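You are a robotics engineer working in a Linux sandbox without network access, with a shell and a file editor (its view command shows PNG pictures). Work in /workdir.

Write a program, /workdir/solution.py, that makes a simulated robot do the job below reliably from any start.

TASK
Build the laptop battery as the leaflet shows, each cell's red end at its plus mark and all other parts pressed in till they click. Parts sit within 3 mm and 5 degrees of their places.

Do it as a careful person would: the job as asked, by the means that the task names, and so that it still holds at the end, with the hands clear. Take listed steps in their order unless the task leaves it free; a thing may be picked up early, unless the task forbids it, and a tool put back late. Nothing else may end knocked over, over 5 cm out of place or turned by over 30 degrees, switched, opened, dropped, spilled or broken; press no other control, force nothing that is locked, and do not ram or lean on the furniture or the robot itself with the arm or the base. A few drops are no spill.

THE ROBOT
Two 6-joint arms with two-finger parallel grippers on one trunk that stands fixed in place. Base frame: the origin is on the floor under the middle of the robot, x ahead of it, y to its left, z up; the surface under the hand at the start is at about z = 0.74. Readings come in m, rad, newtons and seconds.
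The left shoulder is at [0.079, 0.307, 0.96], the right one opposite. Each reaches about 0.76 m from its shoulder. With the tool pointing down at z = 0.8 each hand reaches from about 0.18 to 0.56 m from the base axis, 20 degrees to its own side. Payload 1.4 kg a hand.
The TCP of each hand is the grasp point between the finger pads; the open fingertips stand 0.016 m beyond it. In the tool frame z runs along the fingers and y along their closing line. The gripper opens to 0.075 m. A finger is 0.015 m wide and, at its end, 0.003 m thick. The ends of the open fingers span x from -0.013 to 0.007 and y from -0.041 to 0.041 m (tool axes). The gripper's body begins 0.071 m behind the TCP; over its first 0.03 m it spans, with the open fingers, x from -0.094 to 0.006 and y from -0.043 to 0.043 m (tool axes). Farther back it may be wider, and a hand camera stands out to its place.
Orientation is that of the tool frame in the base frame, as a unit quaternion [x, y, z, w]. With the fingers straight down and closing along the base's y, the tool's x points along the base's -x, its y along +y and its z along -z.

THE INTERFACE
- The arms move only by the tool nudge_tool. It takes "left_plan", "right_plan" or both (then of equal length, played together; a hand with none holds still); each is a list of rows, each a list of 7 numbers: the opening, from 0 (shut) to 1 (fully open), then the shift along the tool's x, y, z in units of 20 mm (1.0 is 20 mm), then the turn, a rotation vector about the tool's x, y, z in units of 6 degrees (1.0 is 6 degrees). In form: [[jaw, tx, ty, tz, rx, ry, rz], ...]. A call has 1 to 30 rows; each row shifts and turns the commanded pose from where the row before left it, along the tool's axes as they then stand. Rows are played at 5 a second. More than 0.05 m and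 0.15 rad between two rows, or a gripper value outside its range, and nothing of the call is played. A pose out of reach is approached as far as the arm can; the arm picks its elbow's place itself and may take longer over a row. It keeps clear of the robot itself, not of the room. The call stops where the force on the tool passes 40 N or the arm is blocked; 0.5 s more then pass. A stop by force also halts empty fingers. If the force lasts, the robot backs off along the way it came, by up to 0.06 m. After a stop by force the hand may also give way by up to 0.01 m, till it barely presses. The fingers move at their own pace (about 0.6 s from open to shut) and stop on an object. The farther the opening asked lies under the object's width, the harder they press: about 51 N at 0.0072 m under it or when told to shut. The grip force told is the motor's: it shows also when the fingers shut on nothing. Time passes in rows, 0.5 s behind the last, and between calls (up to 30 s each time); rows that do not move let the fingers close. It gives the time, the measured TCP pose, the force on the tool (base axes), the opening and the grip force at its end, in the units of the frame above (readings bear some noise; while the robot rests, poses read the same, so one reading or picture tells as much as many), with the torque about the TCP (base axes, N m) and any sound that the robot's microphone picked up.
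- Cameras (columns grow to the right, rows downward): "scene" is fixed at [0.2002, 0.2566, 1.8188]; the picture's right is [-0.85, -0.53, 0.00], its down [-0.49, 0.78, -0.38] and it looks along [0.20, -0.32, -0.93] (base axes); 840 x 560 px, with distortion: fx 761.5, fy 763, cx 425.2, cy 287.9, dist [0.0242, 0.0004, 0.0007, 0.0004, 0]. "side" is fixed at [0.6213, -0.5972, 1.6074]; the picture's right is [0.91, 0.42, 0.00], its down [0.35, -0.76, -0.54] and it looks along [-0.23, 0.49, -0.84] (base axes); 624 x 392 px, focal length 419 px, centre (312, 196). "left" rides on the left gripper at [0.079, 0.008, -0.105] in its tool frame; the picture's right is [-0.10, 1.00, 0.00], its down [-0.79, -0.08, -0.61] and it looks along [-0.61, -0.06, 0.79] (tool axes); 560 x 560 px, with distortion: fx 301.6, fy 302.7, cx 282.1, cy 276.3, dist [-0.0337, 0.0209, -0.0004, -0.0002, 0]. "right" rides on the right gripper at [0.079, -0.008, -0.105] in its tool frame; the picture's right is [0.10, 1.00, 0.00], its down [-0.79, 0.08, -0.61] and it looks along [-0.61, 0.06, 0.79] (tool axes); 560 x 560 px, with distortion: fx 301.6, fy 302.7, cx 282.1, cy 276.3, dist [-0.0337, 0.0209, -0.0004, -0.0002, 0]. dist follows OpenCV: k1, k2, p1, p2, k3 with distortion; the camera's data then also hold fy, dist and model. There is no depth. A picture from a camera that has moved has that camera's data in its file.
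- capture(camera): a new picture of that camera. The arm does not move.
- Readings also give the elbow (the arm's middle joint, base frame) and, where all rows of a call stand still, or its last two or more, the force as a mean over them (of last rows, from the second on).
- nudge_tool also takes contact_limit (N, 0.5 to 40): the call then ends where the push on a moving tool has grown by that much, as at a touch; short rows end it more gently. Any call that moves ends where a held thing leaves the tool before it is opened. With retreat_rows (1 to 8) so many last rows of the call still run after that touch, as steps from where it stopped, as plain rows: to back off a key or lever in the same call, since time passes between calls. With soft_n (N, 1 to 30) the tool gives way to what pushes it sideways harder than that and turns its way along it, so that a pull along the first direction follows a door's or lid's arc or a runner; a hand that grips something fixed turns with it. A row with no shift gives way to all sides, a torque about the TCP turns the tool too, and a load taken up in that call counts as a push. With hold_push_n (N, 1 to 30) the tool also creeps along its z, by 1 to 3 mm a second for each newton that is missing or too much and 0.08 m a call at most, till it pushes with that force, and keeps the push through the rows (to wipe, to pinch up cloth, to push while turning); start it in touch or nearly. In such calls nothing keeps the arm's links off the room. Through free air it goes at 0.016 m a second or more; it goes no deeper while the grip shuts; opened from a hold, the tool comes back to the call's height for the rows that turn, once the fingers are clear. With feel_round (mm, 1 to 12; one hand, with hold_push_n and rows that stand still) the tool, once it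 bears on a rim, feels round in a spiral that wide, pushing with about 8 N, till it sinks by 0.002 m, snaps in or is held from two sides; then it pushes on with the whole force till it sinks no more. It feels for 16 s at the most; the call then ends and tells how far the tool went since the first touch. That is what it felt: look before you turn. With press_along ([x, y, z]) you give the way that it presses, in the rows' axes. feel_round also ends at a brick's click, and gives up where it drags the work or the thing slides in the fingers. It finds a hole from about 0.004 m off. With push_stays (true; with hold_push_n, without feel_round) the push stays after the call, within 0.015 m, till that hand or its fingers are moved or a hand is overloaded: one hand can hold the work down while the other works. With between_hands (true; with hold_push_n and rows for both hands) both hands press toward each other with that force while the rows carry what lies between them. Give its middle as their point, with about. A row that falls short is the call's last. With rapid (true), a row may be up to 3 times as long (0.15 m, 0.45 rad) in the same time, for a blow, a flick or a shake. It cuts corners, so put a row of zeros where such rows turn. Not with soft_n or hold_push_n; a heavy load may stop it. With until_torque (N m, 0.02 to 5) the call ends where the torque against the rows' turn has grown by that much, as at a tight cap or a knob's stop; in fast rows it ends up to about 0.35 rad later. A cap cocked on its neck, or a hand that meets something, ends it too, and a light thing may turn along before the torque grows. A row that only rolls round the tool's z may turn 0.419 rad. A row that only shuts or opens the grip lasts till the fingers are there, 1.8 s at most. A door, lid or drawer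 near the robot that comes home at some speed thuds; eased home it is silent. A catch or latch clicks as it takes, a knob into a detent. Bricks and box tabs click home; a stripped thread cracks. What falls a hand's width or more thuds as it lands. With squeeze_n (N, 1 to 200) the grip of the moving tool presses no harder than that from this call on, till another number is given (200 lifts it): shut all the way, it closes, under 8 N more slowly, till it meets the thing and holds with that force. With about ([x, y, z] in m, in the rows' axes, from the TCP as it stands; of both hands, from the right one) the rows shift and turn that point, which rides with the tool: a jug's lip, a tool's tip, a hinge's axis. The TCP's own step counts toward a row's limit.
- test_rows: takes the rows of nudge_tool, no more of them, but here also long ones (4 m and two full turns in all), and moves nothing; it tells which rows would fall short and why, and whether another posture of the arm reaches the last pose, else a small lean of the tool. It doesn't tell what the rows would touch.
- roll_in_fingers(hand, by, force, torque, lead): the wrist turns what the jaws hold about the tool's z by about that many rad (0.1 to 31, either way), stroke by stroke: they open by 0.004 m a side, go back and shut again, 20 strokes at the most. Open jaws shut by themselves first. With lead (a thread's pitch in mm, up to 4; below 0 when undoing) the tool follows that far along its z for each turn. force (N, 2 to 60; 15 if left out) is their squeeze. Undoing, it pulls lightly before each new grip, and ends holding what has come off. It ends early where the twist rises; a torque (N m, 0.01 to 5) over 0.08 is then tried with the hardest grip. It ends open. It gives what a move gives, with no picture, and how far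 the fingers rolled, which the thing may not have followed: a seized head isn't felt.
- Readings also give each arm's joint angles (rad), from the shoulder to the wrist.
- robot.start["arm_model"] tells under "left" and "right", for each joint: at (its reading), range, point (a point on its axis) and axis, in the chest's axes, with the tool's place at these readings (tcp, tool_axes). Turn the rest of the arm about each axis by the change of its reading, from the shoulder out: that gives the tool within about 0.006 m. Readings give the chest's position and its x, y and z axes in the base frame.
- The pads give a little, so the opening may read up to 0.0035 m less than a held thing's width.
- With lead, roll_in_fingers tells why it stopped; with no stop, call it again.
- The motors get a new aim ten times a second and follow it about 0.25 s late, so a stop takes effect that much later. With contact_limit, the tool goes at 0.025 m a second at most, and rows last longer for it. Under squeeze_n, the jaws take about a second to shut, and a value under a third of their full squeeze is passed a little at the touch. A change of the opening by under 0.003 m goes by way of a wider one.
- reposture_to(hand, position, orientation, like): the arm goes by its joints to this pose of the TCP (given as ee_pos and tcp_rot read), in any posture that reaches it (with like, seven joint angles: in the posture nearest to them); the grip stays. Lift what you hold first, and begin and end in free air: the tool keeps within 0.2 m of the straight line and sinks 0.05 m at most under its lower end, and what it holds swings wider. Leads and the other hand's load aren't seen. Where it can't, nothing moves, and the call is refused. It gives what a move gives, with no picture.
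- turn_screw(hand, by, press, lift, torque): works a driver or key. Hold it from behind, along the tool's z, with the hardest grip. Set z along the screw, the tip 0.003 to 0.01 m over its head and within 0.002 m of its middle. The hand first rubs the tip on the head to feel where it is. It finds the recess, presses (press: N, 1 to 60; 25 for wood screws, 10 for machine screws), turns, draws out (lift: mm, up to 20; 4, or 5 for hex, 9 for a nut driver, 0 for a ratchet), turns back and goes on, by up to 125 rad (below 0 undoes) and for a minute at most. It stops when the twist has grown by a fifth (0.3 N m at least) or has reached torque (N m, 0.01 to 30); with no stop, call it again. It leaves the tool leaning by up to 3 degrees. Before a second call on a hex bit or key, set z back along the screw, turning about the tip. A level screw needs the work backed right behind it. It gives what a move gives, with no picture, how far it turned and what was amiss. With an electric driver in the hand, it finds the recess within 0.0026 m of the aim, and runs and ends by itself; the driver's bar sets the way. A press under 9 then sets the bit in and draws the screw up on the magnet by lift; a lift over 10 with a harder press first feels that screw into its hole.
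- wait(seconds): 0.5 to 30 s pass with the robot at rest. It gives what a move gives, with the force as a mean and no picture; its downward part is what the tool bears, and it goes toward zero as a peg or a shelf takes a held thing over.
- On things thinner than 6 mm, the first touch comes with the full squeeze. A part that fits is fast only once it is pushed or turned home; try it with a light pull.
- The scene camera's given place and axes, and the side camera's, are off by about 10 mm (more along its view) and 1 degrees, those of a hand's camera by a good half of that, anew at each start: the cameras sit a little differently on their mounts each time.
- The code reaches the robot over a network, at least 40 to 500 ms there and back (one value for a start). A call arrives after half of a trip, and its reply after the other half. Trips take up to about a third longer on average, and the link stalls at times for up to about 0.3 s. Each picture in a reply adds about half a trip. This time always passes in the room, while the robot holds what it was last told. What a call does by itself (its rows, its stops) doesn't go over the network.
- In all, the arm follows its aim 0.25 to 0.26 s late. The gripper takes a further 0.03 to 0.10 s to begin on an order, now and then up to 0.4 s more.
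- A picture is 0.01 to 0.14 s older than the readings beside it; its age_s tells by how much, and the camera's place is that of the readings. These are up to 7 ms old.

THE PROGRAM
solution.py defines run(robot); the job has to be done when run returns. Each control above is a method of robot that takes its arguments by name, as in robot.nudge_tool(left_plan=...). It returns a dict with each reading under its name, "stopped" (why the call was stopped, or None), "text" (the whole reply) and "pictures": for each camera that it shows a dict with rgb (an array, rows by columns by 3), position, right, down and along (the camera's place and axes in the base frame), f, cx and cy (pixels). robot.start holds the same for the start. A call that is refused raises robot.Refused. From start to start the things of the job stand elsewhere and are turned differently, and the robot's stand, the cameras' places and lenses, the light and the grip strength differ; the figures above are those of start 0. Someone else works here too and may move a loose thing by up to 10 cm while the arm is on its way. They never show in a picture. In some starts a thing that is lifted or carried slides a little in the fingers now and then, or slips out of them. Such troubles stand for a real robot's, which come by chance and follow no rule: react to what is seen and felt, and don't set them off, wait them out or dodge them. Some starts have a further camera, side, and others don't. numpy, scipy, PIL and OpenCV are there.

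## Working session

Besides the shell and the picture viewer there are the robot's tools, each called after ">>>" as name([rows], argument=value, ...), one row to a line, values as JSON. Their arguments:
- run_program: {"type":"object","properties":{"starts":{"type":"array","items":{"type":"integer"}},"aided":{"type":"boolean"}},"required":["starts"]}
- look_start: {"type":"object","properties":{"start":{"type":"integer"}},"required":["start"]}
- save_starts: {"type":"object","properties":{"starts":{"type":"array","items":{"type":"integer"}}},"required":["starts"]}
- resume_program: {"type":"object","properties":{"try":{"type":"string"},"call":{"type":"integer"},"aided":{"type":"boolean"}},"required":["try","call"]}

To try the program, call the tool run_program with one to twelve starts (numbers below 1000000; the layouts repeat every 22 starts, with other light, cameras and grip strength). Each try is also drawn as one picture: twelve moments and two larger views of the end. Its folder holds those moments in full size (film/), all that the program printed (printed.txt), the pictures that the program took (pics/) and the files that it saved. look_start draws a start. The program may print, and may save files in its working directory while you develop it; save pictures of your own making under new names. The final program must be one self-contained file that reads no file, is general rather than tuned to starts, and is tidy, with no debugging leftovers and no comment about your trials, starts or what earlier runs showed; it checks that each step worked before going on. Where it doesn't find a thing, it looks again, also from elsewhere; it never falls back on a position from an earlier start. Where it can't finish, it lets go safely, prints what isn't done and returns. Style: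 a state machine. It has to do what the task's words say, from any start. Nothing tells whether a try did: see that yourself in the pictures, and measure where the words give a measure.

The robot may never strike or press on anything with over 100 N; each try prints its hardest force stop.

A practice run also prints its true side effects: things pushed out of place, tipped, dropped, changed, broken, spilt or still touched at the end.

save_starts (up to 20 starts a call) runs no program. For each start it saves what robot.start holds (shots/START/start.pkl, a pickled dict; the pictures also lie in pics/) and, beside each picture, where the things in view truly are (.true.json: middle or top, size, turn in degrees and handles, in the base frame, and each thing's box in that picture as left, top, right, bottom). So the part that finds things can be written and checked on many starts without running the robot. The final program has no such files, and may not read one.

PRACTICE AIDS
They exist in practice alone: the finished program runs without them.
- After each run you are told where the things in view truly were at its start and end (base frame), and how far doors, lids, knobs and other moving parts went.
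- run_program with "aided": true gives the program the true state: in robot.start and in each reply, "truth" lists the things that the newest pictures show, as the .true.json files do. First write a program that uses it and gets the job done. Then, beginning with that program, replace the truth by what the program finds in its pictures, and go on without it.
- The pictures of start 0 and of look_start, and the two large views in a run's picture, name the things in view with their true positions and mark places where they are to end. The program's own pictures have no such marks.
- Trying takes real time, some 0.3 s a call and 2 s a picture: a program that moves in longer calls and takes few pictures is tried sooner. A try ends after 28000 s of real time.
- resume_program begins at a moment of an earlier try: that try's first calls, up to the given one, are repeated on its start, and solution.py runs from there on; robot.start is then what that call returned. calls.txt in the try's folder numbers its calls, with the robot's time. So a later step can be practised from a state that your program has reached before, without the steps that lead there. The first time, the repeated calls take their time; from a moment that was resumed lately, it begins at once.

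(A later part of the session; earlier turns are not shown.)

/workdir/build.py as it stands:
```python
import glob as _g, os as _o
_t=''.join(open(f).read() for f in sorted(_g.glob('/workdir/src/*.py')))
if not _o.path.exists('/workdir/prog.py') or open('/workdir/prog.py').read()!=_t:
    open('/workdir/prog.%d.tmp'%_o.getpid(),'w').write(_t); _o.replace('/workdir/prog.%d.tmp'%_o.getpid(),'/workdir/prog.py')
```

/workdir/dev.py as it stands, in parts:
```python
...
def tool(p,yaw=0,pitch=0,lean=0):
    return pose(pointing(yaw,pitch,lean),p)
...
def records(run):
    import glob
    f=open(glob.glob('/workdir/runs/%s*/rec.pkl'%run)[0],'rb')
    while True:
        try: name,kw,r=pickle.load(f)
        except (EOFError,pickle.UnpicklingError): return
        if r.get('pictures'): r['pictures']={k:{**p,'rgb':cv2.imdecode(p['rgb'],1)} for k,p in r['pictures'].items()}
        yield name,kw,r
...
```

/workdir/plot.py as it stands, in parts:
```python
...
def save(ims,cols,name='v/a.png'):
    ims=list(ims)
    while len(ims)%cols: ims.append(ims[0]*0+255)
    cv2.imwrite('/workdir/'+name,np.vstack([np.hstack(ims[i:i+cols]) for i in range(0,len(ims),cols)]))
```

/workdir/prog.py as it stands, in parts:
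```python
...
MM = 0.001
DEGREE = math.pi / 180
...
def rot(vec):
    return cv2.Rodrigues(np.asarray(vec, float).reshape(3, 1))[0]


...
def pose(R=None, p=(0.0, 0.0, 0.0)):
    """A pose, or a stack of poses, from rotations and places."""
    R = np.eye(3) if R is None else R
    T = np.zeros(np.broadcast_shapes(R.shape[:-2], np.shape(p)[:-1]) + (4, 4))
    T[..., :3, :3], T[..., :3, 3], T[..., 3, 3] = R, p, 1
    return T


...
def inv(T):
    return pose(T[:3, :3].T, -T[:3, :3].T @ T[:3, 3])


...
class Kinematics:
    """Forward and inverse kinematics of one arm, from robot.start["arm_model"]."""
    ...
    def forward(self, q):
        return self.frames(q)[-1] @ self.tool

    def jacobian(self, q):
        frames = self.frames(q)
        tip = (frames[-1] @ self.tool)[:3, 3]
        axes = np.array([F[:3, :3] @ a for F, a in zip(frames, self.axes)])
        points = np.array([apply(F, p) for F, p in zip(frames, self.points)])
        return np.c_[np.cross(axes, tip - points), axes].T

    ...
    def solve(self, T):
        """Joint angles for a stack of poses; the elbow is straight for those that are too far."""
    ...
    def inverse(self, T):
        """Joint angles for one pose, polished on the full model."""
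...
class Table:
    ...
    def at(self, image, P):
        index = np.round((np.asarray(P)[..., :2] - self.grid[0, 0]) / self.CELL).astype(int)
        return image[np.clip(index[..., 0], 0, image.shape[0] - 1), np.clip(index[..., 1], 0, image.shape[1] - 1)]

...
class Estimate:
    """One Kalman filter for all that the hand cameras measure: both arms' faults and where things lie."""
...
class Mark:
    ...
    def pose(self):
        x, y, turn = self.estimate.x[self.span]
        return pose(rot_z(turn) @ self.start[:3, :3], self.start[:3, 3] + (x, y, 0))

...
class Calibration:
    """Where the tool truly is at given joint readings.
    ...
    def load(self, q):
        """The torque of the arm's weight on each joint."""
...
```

```bash
cd /workdir; cat > t61.py <<'E'
import glob,re,numpy as np
rows=[]
for d in sorted(glob.glob('/workdir/runs/05[0-6]*/log.txt')+glob.glob('/workdir/runs/04[4-9]*/log.txt')):
    L=open(d).read().split('\n'); lid=False; cur=None
    for l in L:
        m=re.match(r'STATE (\w+) call (\d+) real\d+ cpu\d+ (\d+) ?(\w*)',l)
        if m:
            lid=m[4]=='lid'
            if cur and m[1] in('take_back','tick_off','press'):
                cur['out']=m[1]; rows.append(cur); cur=None
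            st=m[1]; call=m[2]
        elif lid and l.startswith('  settled'):
            cur=dict(run=d.split('/')[-2],call=call,s=[float(x) for x in l.split('[')[1].split(']')[0].split()],ins=[],pop=0)
        elif lid and cur and l.startswith('  inspect'):
            cur['ins'].append([float(x) for x in l.split('[')[1].split(']')[0].split()])
        if cur and 'pop' in l: cur['pop']+=1
for r in rows:
    print(r['run'],r['call'],' '.join('%5.1f'%x for x in r['s']),'|',' '.join('%5.1f'%x for x in r['ins'][0]) if r['ins'] else '','|',' '.join('%5.1f'%x for x in np.array(r['ins'][-1])[[0,2,4]]) if r['ins'] else '',len(r['ins']),r['out'][:4],'POP'*r['pop'])
E
python t61.py
```

```text
044_start55 684   0.5   1.4  11.6  -0.0  -0.1  -0.3 |   1.6   1.7  -0.5  -0.1  -0.5  -0.2 |  -0.1   1.1   0.2 2 take POP
044_start55 757  -0.1   0.6  11.1   0.2  -0.2   0.0 |   0.6   1.7   2.5   0.7  -1.5   1.1 |  -0.1   1.1  -0.1 2 pres 
044_start56 600   0.1  -0.1  10.4  -0.1   0.1   0.0 |  -0.2  -1.1   7.5   6.3  -2.3   0.4 |  -0.8   7.4  -2.4 3 take 
044_start56 669   0.5  -0.5  10.9  -0.0   0.0   0.1 |  -1.3  -0.4   0.9   0.9   0.3  -0.1 |  -0.3   0.8   0.1 2 pres 
044_start60 711  -0.2   0.5  10.0   0.2   0.0  -0.0 |   0.5   0.1   1.1   1.0  -0.3  -0.0 |   0.5   0.6   0.0 2 pres 
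044_start61 636   0.1   0.3  10.0  -0.1   0.1   0.0 |  -7.0  -0.4  -0.5  -0.9  -0.3   1.1 |   4.7   6.4   1.4 3 take 
044_start61 789   0.4  -0.1  11.5  -0.0   0.0  -0.1 |   0.8   2.9   4.8  -7.1   0.1   0.2 |   0.1   1.4   0.2 2 pres 
044_start62 631  -0.4   0.2   9.9  -0.1   0.2  -0.1 |  -0.7   2.1   3.8  -7.4   0.2   0.4 |   0.9   0.5   0.2 2 pres 
044_start63 758  -0.5  -0.1   9.9  -0.1   0.3   0.0 |  -0.8   0.3   0.4   1.0   0.1   0.2 |  -0.6   0.5   0.1 2 pres 
045_start66 643  -0.5  -0.5  10.5  -0.3  -0.1   0.1 |  -0.2  -0.0   0.9   0.5  -0.2  -0.1 |  -0.0   0.5   0.1 2 pres 
045_start67 626   0.5  -0.2  10.9   0.0  -0.2  -0.0 |  -0.5  -0.3   0.8   0.7   0.1  -0.4 |  -0.3   1.2  -0.0 2 pres 
045_start76 665  -0.2  -0.4  10.3  -0.1   0.1  -0.0 |  -0.2  -0.1   1.0   0.3   0.3   0.0 |   0.4   0.7   0.2 2 pres 
045_start77 721   0.3   0.8  13.1  -0.1  -0.0  -0.2 |  -0.2  -0.2   0.9   0.3  -0.1  -0.2 |  -0.5   0.7  -0.1 2 pres 
045_start79 848  -0.0   1.4  11.1   0.5   0.0  -0.1 |  -0.2  -1.4   9.2   2.5  -0.1  -3.5 |   0.9   7.8  -0.3 3 take POP
045_start79 951  -0.5   1.2  12.1   0.1   0.0  -0.1 |  -0.2   2.5   6.5   0.2  -0.9  -0.1 |  -0.3   1.2  -0.1 2 pres 
045_start80 686  -0.3  -0.1  11.8   0.1  -0.1   0.2 |   0.0   2.2   5.1  -6.7   0.0   0.3 |  -1.0   1.3   0.3 2 take POP
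045_start80 775   0.5   0.0  10.7  -0.1  -0.4   0.1 |   0.3   1.8   5.0  -7.0  -0.0   0.6 |  -0.6   1.1   0.2 2 pres 
045_start81 788   0.7  -1.1  10.4   0.1   0.1  -0.1 |  -0.2  -1.5   4.7   8.0   0.0   0.5 |  -0.2   1.1   0.1 2 pres 
046_start71 843  -0.2  -0.7   9.1  -0.2  -0.2   0.2 |  -0.4  -0.2   0.2   0.4   0.2   0.1 |  -0.1   0.3   0.1 2 pres 
051_start104 938   0.1   1.3  13.7   0.0  -0.2   0.0 |   0.0   1.8   4.6  -7.3   0.1   0.1 |   0.2   0.5   0.3 2 pres 
051_start105 594   0.2   0.4  11.5   0.1  -0.1  -0.0 |   2.6   2.5   0.4  -7.0  -1.8   0.4 |   1.9   4.3   2.4 3 take 
051_start105 657   0.1   0.2  10.9  -0.1  -0.0  -0.0 |   0.3  -0.1   0.9   0.7  -0.1  -0.0 |  -0.0   0.8  -0.1 2 pres 
051_start106 632   0.1  -0.0  10.5   0.2  -0.1   0.1 |   2.1   1.5   4.8  -7.5  -0.1  -0.4 |   1.7   1.1  -0.0 2 pres 
051_start107 606  -0.0  -0.9  11.2  -0.2   0.1  -0.2 |  -0.6  -1.2   4.6   7.7  -0.1   0.2 |   0.2   1.6  -0.4 2 pres 
051_start108 763  -0.0  -0.9  10.4  -0.1   0.0  -0.1 |  -0.6   0.2   0.7   0.6   0.2  -0.0 |  -0.5   1.0   0.2 2 pres 
051_start109 598  -0.1  -0.1   9.8  -0.0  -0.1  -0.0 |  -1.9   2.0   4.9  -6.9   0.1   0.5 |  -0.3   1.1   0.2 2 take POPPOP
051_start109 692   0.3  -0.5   9.9  -0.2   0.0  -0.2 |   0.9   0.1   0.9   0.3   0.2   0.1 |   0.5   0.9   0.3 2 pres 
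051_start91 636  -0.1  -0.7   9.3   0.2   0.0  -0.0 |   0.1   0.4   0.7   0.6  -0.0  -0.4 |   0.4   0.8   0.0 2 pres 
051_start94 564   0.1  -0.3  11.0   0.0   0.0  -0.0 |   1.7   1.9   5.1  -6.8  -0.0  -0.1 |   0.3   1.0   0.0 2 pres 
051_start96 815  -0.2  -0.6   9.5  -0.0  -0.1  -0.0 |  -0.1   0.1   1.0   0.4  -0.1  -0.0 |  -1.3   1.1   0.4 2 pres 
051_start97 682   0.3  -0.2   9.8  -0.0  -0.0  -0.1 |  -0.8   2.2   5.1  -6.9  -0.2  -0.2 |  -0.5   1.1  -0.1 2 pres 
053_start101 785  -0.1  -0.3  10.8  -0.1   0.2  -0.1 |  -1.1   0.9   4.3  -7.0  -0.2  -0.3 |  -1.1   0.5  -0.1 2 pres 
053_start102 723   0.1   0.1  11.6   0.1   0.0   0.2 |   0.3   1.9   4.7  -7.0  -0.1   0.2 |  -0.6   1.0   0.2 2 pres 
053_start103 721   0.9  -0.8  10.0  -0.0  -0.0  -0.1 |   0.2  -0.0   0.9   0.6   0.1   0.1 |   0.2   1.3   0.2 2 pres 
053_start88 682   1.4  -0.9   9.6  -0.2  -0.1  -0.2 |   1.2   0.9   5.8  -7.4  -0.2  -0.3 |  -0.2   1.2   0.3 2 take POP
053_start88 748   0.0  -1.2  12.2  -0.2   0.0  -0.3 |   2.4  -1.6   4.8   7.7  -0.3   0.6 |  -0.0   1.1  -0.1 2 pres 
053_start89 606   0.9   0.3  10.4  -0.0  -0.1  -0.1 |   3.5   2.3  -0.2  -5.7   4.2  -0.8 |   2.0   1.2  -0.4 2 pres 
053_start90 758  -0.4   0.4  10.3   0.0   0.1   0.0 |   2.0   2.0   2.2  -4.6   1.6  -0.5 |   0.5   2.6  -2.2 3 take 
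053_start90 818  -1.0  -2.0   8.8  -0.2   0.1  -0.0 |  -2.4  -1.1   4.5   7.8   0.4   0.0 |   0.7   0.6   0.1 2 pres 
053_start92 751   0.0   0.6  10.3   0.2   0.0   0.1 |   0.4   0.1   0.7   0.1  -0.4  -0.2 |   0.2   1.1  -0.4 2 take POP
053_start92 821  -0.4  -0.3  12.0  -0.0   0.0   0.2 |   0.5   1.3   0.5  -8.2   3.1  -0.8 |  -1.1   4.1  -2.3 3 take 
053_start92 884   0.2  -0.1  11.7  -0.1  -0.1   0.2 |  -0.8   3.3   5.4  -6.9  -0.0   0.1 |   0.4   1.2  -0.1 2 pres 
053_start93 789   0.4  -0.2   9.2   0.1  -0.1  -0.0 |  -0.3   1.4   6.1  -6.2   1.7  -0.4 |  -0.5   0.7  -0.1 2 take 
053_start93 858   0.1  -0.2  12.2  -0.1  -0.1  -0.0 |  -0.8  -1.5   4.0   7.8  -0.1   0.3 |  -0.5   0.6  -0.0 2 pres 
053_start95 743   0.7  -1.5   9.2  -0.3  -0.1   0.0 |   0.8  -0.0   0.7   0.5   0.2  -0.0 |   0.1   0.8   0.3 2 pres 
053_start98 651   0.1   0.1  10.2  -0.2  -0.4  -0.0 |   1.3   2.0   4.6  -7.1  -0.0   0.1 |   0.1   0.7   0.1 2 pres 
053_start99 788   0.5  -0.9  10.4  -0.5  -0.3   0.1 |  -1.3   1.9   5.0  -6.7  -0.1   0.1 |  -1.1   1.8   0.2 2 pres 
056_start111 910  -2.8  -2.1  11.4   0.6  -0.3   0.6 |  -4.9  -1.0   6.1   7.2  -2.7   0.2 |  -5.2   2.8  -2.3 3 take POP
056_start111 1062  -1.8  -0.1  11.0   0.6   0.0   0.3 |  -2.5   2.9   3.7  -6.9  -0.5   0.2 |  -3.0   3.5  -2.7 3 take 
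056_start111 1130  -2.0  -1.4  11.9   0.0   0.2   0.3 |  -1.2  -0.2  -0.8  -4.6   1.7  -0.2 |  -2.2   3.5  -2.4 3 take 
056_start111 1195  -1.1  -3.4  10.4  -0.2  -0.2   0.4 |   2.7  -0.1   0.7  -1.7   2.4   0.8 |  -1.5   4.1  -2.4 3 take 
056_start111 1263  -2.5  -1.5  11.9   0.1   0.1   0.4 |  -3.7   3.6   5.2  -5.9  -1.1   0.9 |  -2.8   3.5  -2.6 3 take POP
056_start111 1418  -3.5  -2.4  11.6  -0.0   0.0   0.7 |  -3.2   1.5   5.3  -5.8  -1.9   0.6 |  -3.6   3.0  -2.5 3 take 
056_start111 1576  -3.6  -2.2  12.2  -0.0   0.2   0.6 |  -0.4   0.2   0.1  -1.6   2.8   1.2 |  -5.3   2.5  -2.2 3 take POPPOP
056_start111 1999   0.1  -0.1  12.1  -0.0  -0.0   0.1 |   1.5   2.4   4.9  -6.5  -0.1  -0.1 |   1.3   4.1  -0.6 3 take 
056_start111 2073   0.3   0.8  10.3  -0.1   0.0  -0.2 |   0.2  -0.7   4.3  -0.5   0.1   0.0 |  -0.8   3.2  -2.0 3 take 
056_start112 805   0.3  -0.2  10.3   0.1  -0.0  -0.0 |  -1.5   0.8   3.8  -7.3   0.5   0.0 |   0.3   0.7   0.2 2 pres 
056_start117 785   0.4   0.1   9.9  -0.0  -0.2  -0.0 |   0.4   1.7   4.3  -7.3   0.1  -0.1 |   0.2   0.5   0.2 2 pres 
056_start122 621  -0.4   0.0   9.6   0.1   0.0  -0.1 |  -1.9   1.7   1.3  -6.0   0.8   0.0 |  -0.5   0.5  -0.1 2 pres 
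056_start123 714  -0.0   0.4  11.0   0.1  -0.0  -0.0 |  -0.6   2.1   2.6  -7.3  -0.1  -0.3 |   0.5   0.6  -0.1 2 pres 
056_start124 842  -0.2  -0.2  10.3  -0.0  -0.2   0.1 |  -1.9   1.2   6.8  -5.8  -1.6   0.1 |  -1.6   4.2  -1.9 3 take 
056_start124 904  -0.1  -0.3  10.4  -0.1  -0.0   0.2 |   0.1  -0.2   1.7   1.0   0.6   0.0 |   0.7   1.1   0.3 2 pres 
056_start125 662   0.5  -0.7  10.5   0.1  -0.0   0.0 |  -0.6   0.6   0.9   0.5   0.1   0.2 |  -0.1   1.1   0.1 2 pres 
056_start126 758   0.4  -0.2   9.7  -0.1  -0.5   0.0 |   0.5  -0.2   0.6   0.7   0.1   0.1 |  -0.1   0.6   0.1 2 pres 
056_start127 686   0.2  -0.3  11.1  -0.1   0.2   0.0 |   0.3   1.1   3.6  -7.8   0.0  -0.4 |   0.4   0.6   0.1 2 pres 
056_start128 641   0.2   0.4  10.3  -0.1   0.1   0.2 |   0.7   1.8   5.2  -7.3   0.1   0.3 |   0.2   0.8   0.1 2 pres 
056_start129 587  -0.1   0.1  10.1   0.1  -0.2  -0.1 |  -0.2   2.3   5.1  -7.3   0.0  -0.0 |  -0.3   0.7  -0.1 2 pres 
056_start130 1228   0.1  -1.5  10.2  -0.2   0.0  -0.3 |  -0.8  -1.2   5.0   7.5  -0.0  -0.2 |   0.0   1.2   0.1 2 pres POP
```

```bash
cd /workdir; ls runs/056_start111*/ | head -20; cat dev.py | head -70; sed -n 1128,1140p runs/056_start111*/calls.txt | cut -c1-400
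```

```text
calls.txt
film
film.png
j
log.txt
o
pics
printed.txt
rec.pkl
solution.py
survey.pkl
import sys; sys.path.insert(0,'/workdir'); exec(open('/workdir/build.py').read())
import prog; from prog import *
import pickle,time
np.set_printoptions(precision=4,suppress=True,linewidth=160)
DOWN=np.diag([-1.,1,-1])
def tool(p,yaw=0,pitch=0,lean=0):
    return pose(pointing(yaw,pitch,lean),p)
NOM={'left':pose(rot([-0.4973,-0.548,1.6005]),[0.079,0.008,-0.1053]),'right':pose(rot([-0.5338,-0.4834,1.4137]),[0.079,-0.008,-0.1053])}
def overlay(v,bodies,scale=3,col=(255,255,0),gamma=0.6):
    im=cv2.resize((255*np.clip((v.tone**2-4)/255.,0,1)**gamma).astype(np.uint8),None,fx=scale,fy=scale,interpolation=cv2.INTER_CUBIC)
    for sh,T in bodies:
        X=apply(T,sh.edges(apply(inv(T),v.T[:3,3]))[0]); C=apply(inv(v.T),X); uv=v.pixels(C); k=np.nonzero(v.clear(uv)&(C[:,2]>0.02))[0]
        if len(k)==0: continue
        k=k[cast(v,bodies,C[k]/C[k,2:])[0]>C[k,2]-0.4*MM]
        for u in uv[k]: im[int((u[1]+.5)*scale),int((u[0]+.5)*scale)]=col
    return im
def sheet(ims,cols,name='v/a.png'):
    ims=list(ims)
    while len(ims)%cols: ims.append(ims[0]*0)
    cv2.imwrite('/workdir/'+name,np.vstack([np.hstack(ims[i:i+cols]) for i in range(0,len(ims),cols)])[...,::-1])
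def shapefit(par,build,views,Ts,reaches,spread=None,fixed=(),others=None):
    from scipy.spatial import cKDTree
    keys=[k for k in par if k not in fixed]; x=np.array([par[k] for k in keys],float)
    for it,rng in enumerate(reaches):
        mk=lambda x:build({**par,**dict(zip(keys,x))})
        sh=Shape(mk(x)); b0=np.array([s[1:] for s in mk(x)],float).reshape(-1,3,2); dX=[]
        for j in range(len(x)):
            b=(np.sort(np.array([s[1:] for s in mk(x+np.eye(len(x))[j]*0.01)],float).reshape(-1,3,2),2)-np.sort(b0,2))/0.01*MM
            dX.append(b[sh.solid,:,0]+sh.share*(b[...,1]-b[...,0])[sh.solid])
        dX=np.array(dX); tree=cKDTree(sh.points); Js=[];Ss=[];Ms=[];shs=[]
        for n,v in enumerate(views):
            ot=others[n] if others else []
            if spread is not None and it>0:
                M,s_,_=fit_motion(v,[(sh,Ts[n])],ot,Ts[n],spread,[2,2]); Ts[n]=M@Ts[n]; shs.append(s_)
            f=edge_matches(v,[(sh,Ts[n])],ot,rng,it>1,most=3000)
            if f is None: continue
            X,nr,shift,merit=f; k=tree.query(apply(inv(Ts[n]),X))[1]; uv=v.project(X)
            G=np.stack([((v.project(X+e*1e-5)-uv)*nr).sum(1)/1e-5 for e in Ts[n][:3,:3].T],1)
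            Js.append(np.einsum('pkc,kc->kp',dX[:,k],G)); Ss.append(shift); Ms.append(merit)
        J=np.vstack(Js); S=np.vstack(Ss); Mt=np.vstack(Ms); d=np.zeros(len(x))
        for width in np.geomspace(rng/1.5,0.6,10):
            w=Mt*np.exp(-0.5*((S-(J@d)[:,None])/width)**2); w/=w.sum(1,keepdims=True)+0.15
            H=(J*w.sum(1)[:,None]).T@J+np.eye(len(x))*2; d=np.linalg.solve(H,J.T@(w*S).sum(1))
        x+=d; it==len(reaches)-1 and print(len(J),round(w.sum(1).mean(),3),np.round(shs,2))
    out={**par,**{k:round(float(a),2) for k,a in zip(keys,x)}}; print(out); return out
class Rec:
    "records all replies for offline replay"
    def __init__(s,robot): s._r=robot; s.start=robot.start; s.Refused=robot.Refused; s.f=open('rec.pkl','wb'); s.n=0; s.sounds=[]; s.last=robot.start; s._put('start',{},robot.start)
    def _put(s,name,kw,r):
        r=dict(r)
        if r.get('pictures'): r['pictures']={k:{**p,'rgb':cv2.imencode('.jpg',np.ascontiguousarray(p['rgb']),[1,95])[1]} for k,p in r['pictures'].items()}
        pickle.dump((name,kw,r),s.f); s.f.flush()
    def __getattr__(s,name):
        def call(**kw):
            r=getattr(s._r,name)(**kw); s.n+=1; s._put(name,kw,r); s.last=r; s.sounds+=[r['heard']] if r.get('heard') else []; return r
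        return call
def records(run):
    import glob
    f=open(glob.glob('/workdir/runs/%s*/rec.pkl'%run)[0],'rb')
    while True:
        try: name,kw,r=pickle.load(f)
        except (EOFError,pickle.UnpicklingError): return
        if r.get('pictures'): r['pictures']={k:{**p,'rgb':cv2.imdecode(p['rgb'],1)} for k,p in r['pictures'].items()}
        yield name,kw,r
def mmdeg(T): return (untwist(T)*[1000,1000,1000,57.3,57.3,57.3]).round(2)
def survey(s):
    import glob
    d=pickle.load(open(sorted(glob.glob('/workdir/runs/*_start%d/survey.pkl'%s))[-1],'rb'))
    for v in d['views']:
        if v.tone is None: v.tone=np.sqrt(v.rgb.astype(np.float32)+4); del v.rgb
1128 1958.3 s nudge_tool
1129 1959.8 s nudge_tool
1130 1960.1 s capture
1131 1962.3 s nudge_tool
1132 1962.7 s capture
1133 1964.4 s nudge_tool
1134 1965.6 s nudge_tool
1135 1966.8 s nudge_tool
1136 1968.1 s nudge_tool
1137 1969.3 s nudge_tool
1138 1970.7 s nudge_tool
1139 1972.7 s nudge_tool
1140 1973.1 s capture
```

```bash
cd /workdir; cat > t62.py <<'E'
exec(open('/workdir/dev.py').read())
import sys
run,a,b=sys.argv[1],int(sys.argv[2]),int(sys.argv[3])
for n,(name,kw,r) in enumerate(records(run)):
    if n==0: print([j['range'] for j in r['arm_model']['right']['joints']] if 'joints' in r['arm_model']['right'] else r['arm_model']['right'].keys())
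    if a<=n<=b and name!='capture':
        h='left' if 'left_plan' in kw else 'right'
        rows=np.array(kw.get(h+'_plan',[[0]*7]))
        print(n,name,len(rows),(rows[:,1:4].sum(0)*20).round(1),(rows[:,4:].sum(0)*6).round(2),r[h+'_joint angles'],r[h+'_ee_pos'],r[h+'_force'],r['stopped'])
        if n==a+4: print(r['text'][:600])
    if n>b: break
E
python t62.py 056_start111 1128 1138; python t62.py 056_start111 1575 1583
```

```text
dict_keys(['at', 'range', 'point', 'axis', 'slides', 'tcp', 'tool_axes'])
1128 nudge_tool 8 [  48.1 -106.4    9.5] [-1.64  2.59  1.46] [0.777, 0.756, 0.0, 1.438, 0.988, 1.552, -0.805] [0.3618, -0.0435, 0.8185] [-2.5, -0.9, 0.0] None
1129 nudge_tool 3 [-4.3 -1.4 10.8] [ 0.31 -1.08  0.89] [0.777, 0.77, 0.0, 1.438, 0.965, 1.55, -0.803] [0.3636, -0.0408, 0.812] [-0.2, -0.4, 0.4] None
1131 nudge_tool 5 [ 2.4  2.9 16.9] [-1.04  0.58  0.13] [0.777, 0.808, 0.0, 1.452, 0.932, 1.548, -0.798] [0.3615, -0.0425, 0.794] [-1.2, -0.4, -0.7] None
1133 nudge_tool 3 [-0.1 -1.3  2.8] [0.32 0.28 0.02] [0.777, 0.812, 0.0, 1.456, 0.918, 1.548, -0.798] [0.3623, -0.0419, 0.7912] [0.2, 0.4, -0.2] None
1134 nudge_tool 2 [-2.4 -2.1 -4.1] [ 0.37  0.14 -0.13] [0.778, 0.812, 0.0, 1.456, 0.923, 1.55, -0.796] [0.3613, -0.0422, 0.7915] [-0.6, -1.7, -0.4] None
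1135 nudge_tool 2 [ 0.   1.1 -0.1] [-0.16  0.06 -0.27] [0.778, 0.813, 0.0, 1.449, 0.927, 1.552, -0.796] [0.3626, -0.0416, 0.7924] [-1.4, -0.6, 0.6] None
1136 nudge_tool 2 [-0.3  0.8  1.1] [-0.33 -0.27 -0.06] [0.778, 0.813, 0.0, 1.449, 0.925, 1.548, -0.796] [0.3619, -0.0408, 0.7919] [-0.3, -1.1, -0.1] None
1137 nudge_tool 2 [-4.5  1.5 -5.6] [ 0.82 -0.59 -0.8 ] [0.785, 0.813, 0.0, 1.445, 0.929, 1.55, -0.796] [0.361, -0.0383, 0.7933] [-0.4, -0.8, -0.1] None
1138 nudge_tool 2 [0. 0. 0.] [0. 0. 0.] [0.785, 0.813, 0.0, 1.445, 0.927, 1.55, -0.796] [0.3611, -0.0381, 0.7933] [0.8, 0.5, -1.5] None
dict_keys(['at', 'range', 'point', 'axis', 'slides', 'tcp', 'tool_axes'])
1575 nudge_tool 3 [-3.2 -2.3 10.6] [ 0.67 -0.66  0.92] [0.791, 0.771, 0.0, 1.438, 0.96, 1.564, -0.794] [0.3619, -0.0376, 0.8116] [-0.9, -0.8, 0.4] None
1577 nudge_tool 5 [ 1.7  3.4 16.5] [-1.15  0.41  0.06] [0.791, 0.801, 0.0, 1.45, 0.927, 1.562, -0.792] [0.3609, -0.0381, 0.7968] [-0.7, 0.7, -0.3] None
1579 nudge_tool 4 [ 0.4 -1.   3.1] [0.38 0.24 0.05] [0.791, 0.812, 0.0, 1.452, 0.92, 1.564, -0.791] [0.3608, -0.0387, 0.7926] [0.5, 0.9, -0.8] None
clock: 2687.7
left_ee_pos: [0.215, 0.4312, 0.9696]
left_tcp_rot: [-0.331, 0.943, 0.004, -0.003]
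left_force: [1.1, 0.2, -0.3]
left_moment: [0.02, -0.04, 0.0]
left_opening: 0.0657
left_gripper_force: 0.0
left_joint angles: [-0.691, -0.091, 0.0, 1.955, 1.281, 1.58, -0.016]
left_elbow: [0.0571, 0.2969, 1.2229]
right_ee_pos: [0.3608, -0.0387, 0.7926]
right_tcp_rot: [0.711, -0.703, -0.004, 0.02]
right_force: [0.5, 0.9, -0.8]
right_moment: [-0.05, 0.04, 0.0]
right_opening: 0.0555
right_gripper_force: 50.4
right_joint angles: [0.791, 0.812, 0.0, 1.452, 0.92, 1.564, -0.791]
right_elbow: [0.2089, -0.15,
1580 nudge_tool 2 [-1.   1.1  1.1] [-0.   -0.   -0.18] [0.791, 0.812, 0.0, 1.452, 0.918, 1.564, -0.791] [0.3606, -0.0386, 0.7922] [0.3, 0.0, 0.9] None
1581 nudge_tool 2 [-0.1  0.2  0.1] [-0.   -0.   -0.03] [0.792, 0.812, 0.0, 1.454, 0.918, 1.564, -0.791] [0.3603, -0.0381, 0.792] [0.2, 0.5, 0.1] None
1582 nudge_tool 2 [-0.4  0.2 -0. ] [ 0.    0.   -0.25] [0.792, 0.812, 0.0, 1.454, 0.918, 1.564, -0.791] [0.3603, -0.0381, 0.792] [0.8, 0.4, 0.8] None
1583 nudge_tool 2 [-8.1  1.8 -8.7] [ 0.5  -1.08 -1.11] [0.799, 0.812, 0.0, 1.454, 0.918, 1.562, -0.791] [0.3582, -0.0358, 0.792] [1.2, 0.1, -0.9] None
```

```bash
cd /workdir; cat > t63.py <<'E'
exec(open('/workdir/dev.py').read())
import sys
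run,h=sys.argv[1],sys.argv[2]
out=[]
for n,(name,kw,r) in enumerate(records(run)):
    if n==0:
        kin=Kinematics(r["arm_model"][h], pose(np.array(r["chest axes"]).T, r["chest position"])); C=kin.tool.copy(); continue
    if name=='reposture_to' and kw['hand']==h:
        C=pose(Rotation.from_quat(kw['orientation']).as_matrix(),kw['position']); print(n,'REPOSTURE')
    elif name=='nudge_tool' and h+'_plan' in kw:
        for row in kw[h+'_plan']:
            C=C@pose(rot(np.array(row[4:])*6*DEGREE),np.array(row[1:4])*0.02)
        q=np.array(r[h+'_joint angles'])[Kinematics.JOINTS]
        d=kin.inverse(C)-q
        out.append(np.r_[n,d*1e3,(C[:3,3]-r[h+'_ee_pos'])*1e3,r[h+'_ee_pos']])
        if r['stopped'] or 'reach' in r['text'] or 'short' in r['text']: print(n,r['stopped'],[l for l in r['text'].split('\n') if 'reach' in l or 'short' in l])
out=np.array(out); np.save('/tmp/o.npy',out)
for k in range(0,len(out),25): print(int(out[k,0]),out[k:k+25,1:].mean(0).round(1)[:9],out[k:k+25,10:].mean(0).round(2))
E
python t63.py 056_start111 right
```

```text
405 None ["right hand out of reach, approached as far as the arm can: row 6 (row 6: the arm would meet the robot's body; short by 0.004 m and 0.0 rad)"]
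406 REPOSTURE
494 stopped in row 2 (right hand): the held thing left the tool; the commanded pose is now the measured one []
495 REPOSTURE
1940 stopped in row 8 (right hand): the held thing left the tool; the commanded pose is now the measured one []
1941 REPOSTURE
2 [ 0.1  3.5 -3.1 -1.1  1.1 -1.4  0.  -0.8 -0.4] [ 0.36 -0.24  0.89]
88 [ 1.2 -0.1 -1.  -1.1  2.2 -0.   0.2 -0.6  0.5] [ 0.37 -0.21  0.79]
117 [ 0.9  2.5  0.9 -3.7  0.2 -0.5 -0.4 -0.2 -1.1] [ 0.33 -0.13  0.79]
148 [-1.1  5.5 -1.4 -0.4  1.4 -2.  -0.3 -1.3 -1.8] [ 0.35 -0.11  0.79]
179 [-0.3 -0.6 -2.  -1.8  0.9 -1.8  0.7 -0.8  1. ] [ 0.43 -0.1   0.79]
208 [ 1.8  3.8  2.5 -0.6 -2.  -1.2 -2.1 -1.1 -2.2] [0.31 0.01 0.79]
238 [ 1.5  0.3  7.4 -4.1 -0.2 -2.1 -1.6 -0.8 -2. ] [0.36 0.02 0.79]
268 [ -2.8   2.3   5.7 -11.9   0.   -3.1   0.   -1.1  -2.1] [ 0.37 -0.14  0.79]
299 [-1.  -0.7  1.1 -1.7 -0.8 -1.6 -0.2 -0.6  0.1] [ 0.34 -0.02  0.79]
328 [ 1.5 12.   6.6 -3.  -4.6 -3.4 -4.1 -1.8 -5.6] [ 0.38 -0.1   0.79]
356 [-0.5  3.3 -1.8 -1.3  0.8 -1.7  0.  -0.6 -0.8] [ 0.35 -0.14  0.79]
387 [ 1.2 10.3 -5.3 -6.2  2.6  1.1  0.6  0.5 -3.2] [ 0.32 -0.03  0.78]
417 [  5.2  13.7  21.1 -34.4   4.8   6.3  -2.8  -0.3  -8.8] [ 0.35 -0.12  0.81]
494 [-6.8  1.   0.8 -2.1  2.7  6.5  0.6 -2.8 -0.6] [ 0.34 -0.13  0.81]
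555 [-7.8  1.8  4.4 -9.5  2.3  6.5  1.7 -2.5 -2.1] [ 0.32 -0.08  0.79]
585 [-8.6 -2.9  5.8 -6.   4.6  9.2  0.9 -3.7 -0.3] [ 0.38 -0.11  0.79]
613 [-9.1  6.1  2.3 -0.3  3.   5.   0.9 -4.6 -3.5] [ 0.37 -0.    0.8 ]
640 [-9.4 10.8 -2.1  1.9 -0.3  4.8  0.4 -4.  -3.5] [ 0.35 -0.05  0.79]
668 [ -6.4  -1.4 -11.6   9.3  -0.1   3.8   2.9  -0.8   3.3] [0.34 0.09 0.81]
892 [-7.   0.5 -3.1  1.7  2.5  3.7  2.  -3.1  0.8] [ 0.43 -0.01  0.79]
923 [-8.8  1.4 -3.5  5.7 -0.7  2.5  1.4 -3.2  0.4] [ 0.35 -0.03  0.79]
956 [-12.1  11.7  -7.5   3.4  -0.9   2.1   3.2  -3.9  -3.4] [0.33 0.04 0.79]
983 [-11.2  11.6  -6.8   5.9  -2.    3.2   1.4  -4.7  -3.2] [ 0.37 -0.01  0.8 ]
1011 [-10.3   8.1  -2.5   1.9   1.1   4.6   0.6  -4.3  -2.2] [ 0.37 -0.11  0.8 ]
1039 [-9.6  8.3 -7.8  4.2  0.7  2.   1.9 -2.5 -1.2] [ 0.32 -0.06  0.79]
1069 [ -7.8   8.1 -12.5   5.2   2.5   4.9   2.8  -1.8  -0.3] [ 0.36 -0.04  0.79]
1099 [-10.9   8.  -13.6   6.3  -2.7   1.3   3.6  -0.9  -0. ] [ 0.27 -0.01  0.79]
1131 [-10.4  17.1 -20.6   9.3   2.8   5.3   3.8  -2.4  -2.1] [ 0.36 -0.04  0.79]
1162 [-10.6   6.3 -15.2   8.4  -2.4   1.9   3.7  -0.6   0.8] [ 0.29 -0.01  0.79]
1193 [-11.6   9.9 -11.4   6.7   2.5   3.    3.3  -3.7  -1.1] [ 0.36 -0.04  0.79]
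1225 [-12.1   9.5 -11.1   4.9  -0.7   0.3   3.7  -2.2  -1.1] [ 0.29 -0.01  0.79]
1255 [-13.   12.5 -14.2   7.8   3.7   1.5   4.   -3.6  -1.6] [ 0.34 -0.03  0.79]
1285 [-13.4  12.6 -16.3   8.5  -1.4   1.8   4.   -2.6  -1.2] [ 0.32 -0.02  0.8 ]
1317 [-13.8  22.5 -21.7  11.2   0.3   4.7   4.2  -4.2  -4.5] [0.36 0.03 0.8 ]
1344 [-13.3  19.4 -15.4   9.    1.1   3.9   2.6  -4.7  -3.9] [ 0.37 -0.05  0.8 ]
1372 [-13.7  16.7 -11.8   7.1   1.6   5.6   1.8  -4.9  -3.2] [ 0.37 -0.13  0.79]
1399 [-12.1  10.9 -11.1   6.7   0.5   2.4   3.4  -3.3  -1.5] [ 0.31 -0.03  0.79]
1430 [-13.   14.2 -18.1   9.1   5.3   3.7   4.5  -3.7  -1.3] [ 0.36 -0.04  0.79]
1461 [-14.8  22.2 -16.1   5.9   1.3   3.6   4.3  -4.1  -5.6] [0.32 0.03 0.79]
1489 [-15.6  23.9 -20.6   8.9   2.3   3.5   4.5  -5.3  -5.1] [ 0.37 -0.02  0.8 ]
1517 [-14.4  21.1 -14.1   6.9   4.5   2.4   2.8  -5.7  -4.4] [ 0.37 -0.1   0.79]
1544 [-13.   12.9 -13.9   7.6   4.3   3.1   3.7  -3.3  -1.4] [ 0.3  -0.07  0.79]
1573 [-15.6  18.7 -13.5   6.3   6.8   3.    4.3  -5.9  -3.9] [ 0.35 -0.04  0.79]
1605 [-15.5  14.7 -17.2   8.5   5.6   2.9   5.7  -3.8  -2. ] [ 0.32 -0.    0.79]
1634 [-19.2  26.1 -20.4   9.7   8.8   0.3   6.8  -7.3  -6.5] [0.35 0.04 0.79]
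1661 [-18.   21.4 -18.5  12.4   7.3   1.6   4.7  -7.2  -4.2] [ 0.37 -0.04  0.79]
1688 [-16.   16.8 -17.6  11.3   7.8   2.2   3.9  -5.9  -1.8] [ 0.37 -0.11  0.8 ]
1716 [-18.8  20.1 -19.4  14.8  10.7  -0.8   6.2  -8.1  -4.5] [0.35 0.01 0.79]
1742 [-20.9  27.1 -18.5  10.5   8.7  -1.7   6.   -8.5  -7. ] [0.36 0.   0.79]
1769 [-18.8  15.1 -16.   10.4   7.1   0.5   5.2  -6.8  -1.9] [ 0.37 -0.05  0.8 ]
1797 [-20.4  17.  -14.1  12.    6.    1.4   3.2  -7.8  -2.5] [ 0.37 -0.12  0.79]
1824 [-22.2  18.3 -21.6  14.6   8.7   0.3   8.3  -8.   -3.3] [0.35 0.03 0.79]
1851 [-23.1  24.3 -19.4  11.4   4.4  -3.7   6.7  -8.7  -5.3] [ 0.37 -0.01  0.8 ]
1878 [-22.7  15.7 -10.8   6.7   7.1  -4.4   4.8  -8.7  -3.1] [ 0.37 -0.09  0.8 ]
1906 [-22.7   9.7  -9.    9.6   5.4  -5.5   4.6  -7.7  -1.2] [ 0.32 -0.09  0.79]
1934 [-6.8  5.4 -9.   4.1  1.5 -3.3  2.6 -0.8 -0. ] [ 0.32 -0.02  0.81]
1971 [-2.6  2.4 -6.7  1.9 -1.2 -2.5  1.   0.3  0.4] [ 0.28 -0.02  0.79]
2004 [-2.9 -0.5 -6.7  2.7  0.8 -3.4  1.7 -0.3  1.7] [ 0.37 -0.05  0.79]
2036 [-2.8  5.8 -5.2 -3.2 -0.5 -1.3  1.2 -0.7 -1.3] [0.44 0.02 0.78]
2065 [-4.2 -0.6 -6.9  0.4  1.  -3.6  2.8 -0.2  2.3] [ 0.39 -0.04  0.79]
2096 [ 0.2  5.1 -9.2  4.1  1.   0.8  1.3 -0.   0.3] [ 0.33 -0.16  0.79]
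2128 [-0.9 17.1 -5.7 -1.7  8.4  1.4 -0.2 -2.  -4.2] [ 0.36 -0.17  0.78]
2155 [  1.    8.9 -17.5   6.8  -0.8  -0.4   1.9   1.3   0.1] [ 0.4  -0.08  0.79]
2185 [ -4.1  16.2 -13.5  -3.   -2.5  -2.7   2.    0.   -4.4] [0.36 0.08 0.79]
2212 [  0.8   8.4 -12.2   4.    1.4   1.5   1.1   0.6  -0.6] [ 0.45 -0.25  0.8 ]
```

```bash
cd /workdir; cat > t64.py <<'E'
exec(open('/workdir/dev.py').read())
import sys,glob
def recs(path):
    f=open(path,'rb')
    while True:
        try: yield pickle.load(f)
        except Exception: return
for d in sorted(glob.glob('/workdir/runs/056*/rec.pkl')+glob.glob('/workdir/runs/053*/rec.pkl')):
  R=[(a,b,{k:v for k,v in c.items() if k!='pictures'}) for a,b,c in recs(d)]
  for h in('left','right'):
    out=[]; s=''
    def flush():
        global s,out
        for part in np.array_split(np.array(out),max(1,len(out)//110)) if len(out)>15 else []: s+=' (%.1f %.1f %.1f)'%tuple(np.median(part,0))
        out=[]
    for n,(name,kw,r) in enumerate(R):
        if n==0:
            kin=Kinematics(r["arm_model"][h], pose(np.array(r["chest axes"]).T, r["chest position"])); C=kin.tool.copy(); continue
        if name=='reposture_to' and kw['hand']==h:
            flush(); C=pose(Rotation.from_quat(kw['orientation']).as_matrix(),kw['position']); s+=' R%d'%n+str(((C[:3,3]-r[h+'_ee_pos'])*1e3).round(1))
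        elif name=='nudge_tool' and h+'_plan' in kw:
            for row in kw[h+'_plan']:
                C=C@pose(rot(np.array(row[4:])*6*DEGREE),np.array(row[1:4])*0.02)
            out.append((C[:3,3]-r[h+'_ee_pos'])*1e3)
    flush(); print(d.split('/')[-2],h[0],s)
E
python t64.py
```

```text
053_start101 l  (0.0 -0.1 -0.5) (0.5 -0.7 0.3) (0.4 -0.6 -1.6)
053_start101 r  (-0.2 -0.1 -0.3) (0.0 1.4 1.5) (0.3 0.6 1.5)
053_start102 l  (0.1 0.2 -3.0) (-0.6 0.2 -1.5) (-0.1 0.7 -0.5) R646[0.1 0.3 0.1] (0.7 -0.1 -2.0)
053_start102 r  (-0.8 -0.0 0.8) (-1.2 1.4 0.5)
053_start103 l  (-0.1 0.1 -0.6) (2.1 0.1 -0.1) (2.5 0.5 0.0) (1.3 0.7 -1.5)
053_start103 r  (0.3 -0.5 -2.5) R288[-0.4 -0.5 -2.4] R290[-0.4  0.1 -2.3] R297[-0.1 -0.5 -2.4] R299[-0.7 -0.2 -2.3] (0.6 0.4 -1.1)
053_start88 l  (0.3 0.0 -0.5)
053_start88 r  (-0.4 -0.1 -1.6) (0.3 0.0 -2.8) (1.5 0.6 0.3) (1.2 -0.5 0.1) (1.1 -1.1 0.6)
053_start89 l  (1.0 0.2 0.5)
053_start89 r  (-0.0 -0.4 -1.0) (-0.0 0.0 -1.3) R384[-0.2  0.3 -0.3] R386[-0.1  0.  -0.4] R421[ 0.4 -0.4 -0.5] R423[-0.2 -0.4 -0.5] R426[ 0.2 -0.1 -0.2] (-0.4 0.5 0.4)
053_start90 l  (-0.1 -0.3 0.1) (-1.2 -0.1 0.8) (-1.0 -0.0 -1.6) (-1.2 0.5 0.4)
053_start90 r  (0.4 -0.2 -0.9) (-0.1 -0.7 -0.5)
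053_start92 l  (1.8 -0.5 -0.9)
053_start92 r  (-0.3 -0.3 -0.9) (-0.8 -0.1 -3.8) (-1.8 1.1 -3.6) (0.7 1.6 -2.3) (0.0 0.2 -0.4)
053_start93 l  (1.2 -1.4 -1.3) (1.0 -1.8 -1.5)
053_start93 r  (0.6 -0.3 0.9) (1.3 0.1 -1.7) (3.8 -1.1 -0.5) (3.6 -0.4 -0.4) (4.1 -1.0 1.0)
053_start95 l  (0.5 -0.3 -0.1)
053_start95 r  (0.5 -0.2 -1.7) (1.1 -1.4 0.1) (0.9 0.2 -0.1) (0.2 0.9 0.0) (-0.3 0.1 -0.3)
053_start98 l  (0.0 -0.4 -1.4) (1.2 -0.7 -0.3) (1.9 -0.8 0.4)
053_start98 r  (0.2 0.4 -2.6) (-0.1 1.7 -0.7)
053_start99 l  (0.1 -0.1 -1.9) (-0.0 -0.4 -0.9)
053_start99 r  (-0.8 -0.8 -3.0) (-0.4 -0.5 0.2) (-1.7 -0.5 0.4) (-2.9 -1.5 -0.3)
056_start111 l  (-1.0 0.2 -1.2) R512[0.2 0.2 0. ] (1.4 -1.2 -1.1)
056_start111 r  (-0.1 -0.5 -0.9) (-0.6 -0.6 -2.4) R406[ 0.1  0.  -0.4] (-2.9 -0.4 -10.7) R495[-0.1  0.   0. ] (1.0 -3.0 -1.9) (1.9 -3.2 -1.5) (2.8 -2.1 -1.8) (3.9 -2.1 -2.5) (3.2 -3.8 -3.8) (4.4 -5.1 -5.0) (5.2 -6.0 -5.7) (5.8 -7.7 -4.2) (6.7 -8.6 -3.8) R1941[ 0.1 -0.3 -0.1] (1.2 -0.1 -0.6) (1.2 0.3 -1.3)
056_start112 l  (-0.1 -0.3 -0.4) (-0.2 -0.9 -0.5) (0.2 -0.7 -0.9) R694[0. 0. 0.] (0.4 -0.8 -0.4)
056_start112 r  (0.5 0.0 -0.8) (2.6 0.5 -1.2) (3.7 0.2 -1.0)
056_start117 l  (1.1 -0.3 0.3)
056_start117 r  (-0.5 -0.4 -1.3) (-1.5 -0.8 0.3) (-1.4 0.6 1.2) (-1.6 -0.1 1.2) (-2.2 -0.9 1.9)
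056_start122 l  (0.7 -1.0 -1.2) (2.1 -1.8 0.1) (2.4 -1.1 -0.5)
056_start122 r  (0.6 0.3 -0.2) (0.4 0.9 0.4)
056_start123 l  (0.0 0.3 0.5) R139[0.  0.1 0. ] (1.0 -1.0 -1.5) (1.9 -1.7 -0.9) (0.8 -1.4 -4.1)
056_start123 r  (-0.8 1.0 1.1) (-1.5 2.5 4.4) (-1.5 2.4 4.3)
056_start124 l  (-2.8 0.2 -5.2) (0.4 -1.3 -1.8) (0.4 -0.9 -1.9) (0.2 -0.4 -0.4) (-0.7 -0.4 -2.2)
056_start124 r  (0.1 -0.3 -1.4) (-2.8 0.1 -3.4)
056_start125 l  (1.2 0.9 -0.8) (2.4 1.1 0.5) (3.1 0.4 1.6)
056_start125 r  (0.5 0.1 -1.0) R258[-0.2 -0.4 -2.6] R260[ 0.3 -0.4 -2.7] R267[ 0.4  0.4 -2.1] R269[ 0.1  0.5 -2.5] (0.7 -0.6 0.1)
056_start126 l  (0.6 -0.3 -1.6) (-2.6 -3.3 2.4)
056_start126 r  (0.8 -0.7 -0.6) (0.4 0.0 -2.1) (0.4 0.3 0.7) R654[-0.1  0.1 -0.1] (-0.1 -0.3 -0.9)
056_start127 l  (-1.0 0.4 -1.7) (-0.4 -0.4 0.0) R570[0.1 0.2 0. ] (0.3 -0.1 -1.4)
056_start127 r  (0.3 0.3 -0.4) (-0.1 2.7 -0.4)
056_start128 l  (0.3 -0.6 -1.0) (0.3 -1.5 -1.1) (1.7 -1.2 -1.9) (0.7 -1.9 -1.2)
056_start128 r  (0.0 0.4 -1.7) (1.6 1.3 0.0)
056_start129 l  (0.1 -0.4 -1.4) (0.1 -0.7 -0.6) (0.4 -0.4 -0.1) (1.7 -0.8 1.6)
056_start129 r  (0.4 0.2 -1.0)
056_start130 l  (0.5 0.5 -1.2) R481[0.2 0.3 0. ] (1.4 -0.5 -0.3) R731[ 0.6  0.9 -1.7] (0.9 -0.0 0.8) (1.4 0.6 1.1)
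056_start130 r  (-0.5 -0.0 -1.2) R303[ 0.2  0.1 -1.3] (0.2 0.4 -1.8) (1.2 0.1 -0.9)
```

```bash
cd /workdir; cp -r src src_c15b; cat > t65.py <<'E'
exec(open('/workdir/dev.py').read())
import sys,glob,os
def recs(path):
    f=open(path,'rb')
    while True:
        try: yield pickle.load(f)
        except Exception: return
def prep(d):
  R=[(a,b,{k:v for k,v in c.items() if k!='pictures'}) for a,b,c in recs(d)]; res=[]
  for h in('left','right'):
    ev=[]
    for n,(name,kw,r) in enumerate(R):
        if n==0:
            kin=Kinematics(r["arm_model"][h], pose(np.array(r["chest axes"]).T, r["chest position"])); C=kin.tool.copy(); q0=kin.at.copy(); cal=Calibration(kin,Estimate()); continue
        if name=='reposture_to' and kw['hand']==h:
            C=pose(Rotation.from_quat(kw['orientation']).as_matrix(),kw['position']); ev.append(None)
        elif name=='nudge_tool' and h+'_plan' in kw:
            Cs=[C]; rows=np.array(kw[h+'_plan'])
            for row in rows:
                C=C@pose(rot(np.array(row[4:])*6*DEGREE),np.array(row[1:4])*0.02); Cs.append(C)
            A=kin.solve(np.array(Cs)); aim=kin.inverse(C)
            q=np.array(r[h+'_joint angles'])[Kinematics.JOINTS]; q=q+np.linalg.solve(kin.jacobian(q),np.r_[r[h+'_ee_pos']-kin.forward(q)[:3,3],0,0,0])
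            way=np.sign(q-q0)*(abs(q-q0)>0.003); way=way*((A[-1]-(A*way).max(0)*way)*way>-0.002)
            if np.linalg.norm(r[h+'_force'])>3.5 or abs(rows[-1,1:]).max()>0: way=way*0
            ev.append((np.linalg.norm(rows[:,1:4],axis=1).sum()*0.02,int((abs(rows[:,1:]).max(1)>0).sum()),q,aim,way,cal.load(q),kin.jacobian(q))); q0=q
    res.append((d.split('/')[-2]+h[0],ev))
  return res
from multiprocessing import Pool
with Pool(4) as p: out=sum(p.map(prep,sorted(glob.glob('/workdir/runs/056*/rec.pkl')+glob.glob('/workdir/runs/053*/rec.pkl'))),[])
pickle.dump(out,open('/tmp/fr.pkl','wb'))
E
nproc; time python t65.py
cat > t66.py <<'E'
exec(open('/workdir/dev.py').read())
D=pickle.load(open('/tmp/fr.pkl','rb')); F=Friction
def go(ev,drift,reset,turn=0):
    x=np.r_[F.GUESS.ravel(),np.zeros(6)]; P=np.diag(np.r_[F.PRIOR.ravel(),[F.WANDER]*3,0,0,0]**2); out=[]; rej=0
    for e in ev:
        if e is None:
            x[27:]=0; P[27:]=0; P[:,27:]=0; P[27:,27:]=np.eye(3)*reset**2; continue
        dist,rows,q,aim,way,load,J=e
        keep=np.r_[np.ones(24),[math.exp(-dist/F.RANGE)]*3,np.ones(3)]; x*=keep; P=P*np.outer(keep,keep)+np.diag(1-keep**2)*F.WANDER**2; P[27:,27:]+=np.eye(3)*rows*drift**2
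        P[:6,:6]+=np.eye(6)*rows*turn**2
        k=way!=0
        if not k.any(): continue
        sh=-np.linalg.inv(J)[:,:3]; H=np.hstack([np.diag(f) for f in (np.ones(6),load,way,way*abs(load))]+[sh,sh])[k]
        S=H@P@H.T+np.diag(F.SCATTER[k]**2); miss=(aim-q)[k]-H@x; m=miss@np.linalg.solve(S,miss)
        out.append((min(m,30)+np.linalg.slogdet(S*1e6)[1],min(np.linalg.norm(J[:3,k]@miss)*1e3,8)**2,m>30))
        if m<30: g=P@H.T@np.linalg.inv(S); x+=g@miss; P-=g@S@g.T
    return np.array(out)
for drift,reset,turn in((0,0,0),(0.03,0,0),(0.03,1,0),(0.05,1,0),(0.05,2,0),(0.08,1,0),(0.12,1,0),(0.05,1,3e-5),(0.05,1,1e-4)):
    o=[go(ev,drift*MM,reset*MM,turn) for _,ev in D]; a=np.vstack(o); w=o[[n for n,_ in D].index('056_start111r')]
    print(drift,reset,turn,'nll %.3f rms %.2f rej %.3f | 111r rms %.2f rej %.3f'%(a[:,0].mean(),a[:,1].mean()**.5,a[:,2].mean(),w[:,1].mean()**.5,w[:,2].mean()))
E
python t66.py
```

```text
2
0 0 0 nll 16.172 rms 2.67 rej 0.044 | 111r rms 3.25 rej 0.160
0.03 0 0 nll 15.870 rms 2.53 rej 0.040 | 111r rms 2.87 rej 0.135
0.03 1 0 nll 15.854 rms 2.52 rej 0.040 | 111r rms 2.78 rej 0.131
0.05 1 0 nll 15.873 rms 2.52 rej 0.040 | 111r rms 2.78 rej 0.131
0.05 2 0 nll 15.872 rms 2.52 rej 0.039 | 111r rms 2.74 rej 0.121
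0.08 1 0 nll 15.929 rms 2.54 rej 0.040 | 111r rms 2.80 rej 0.135
0.12 1 0 nll 16.011 rms 2.55 rej 0.039 | 111r rms 2.81 rej 0.130
0.05 1 3e-05 nll 15.419 rms 2.47 rej 0.032 | 111r rms 2.39 rej 0.049
0.05 1 0.0001 nll 15.326 rms 2.47 rej 0.029 | 111r rms 2.37 rej 0.034
real	0m14.273s
user	0m26.659s
sys	0m0.286s
```

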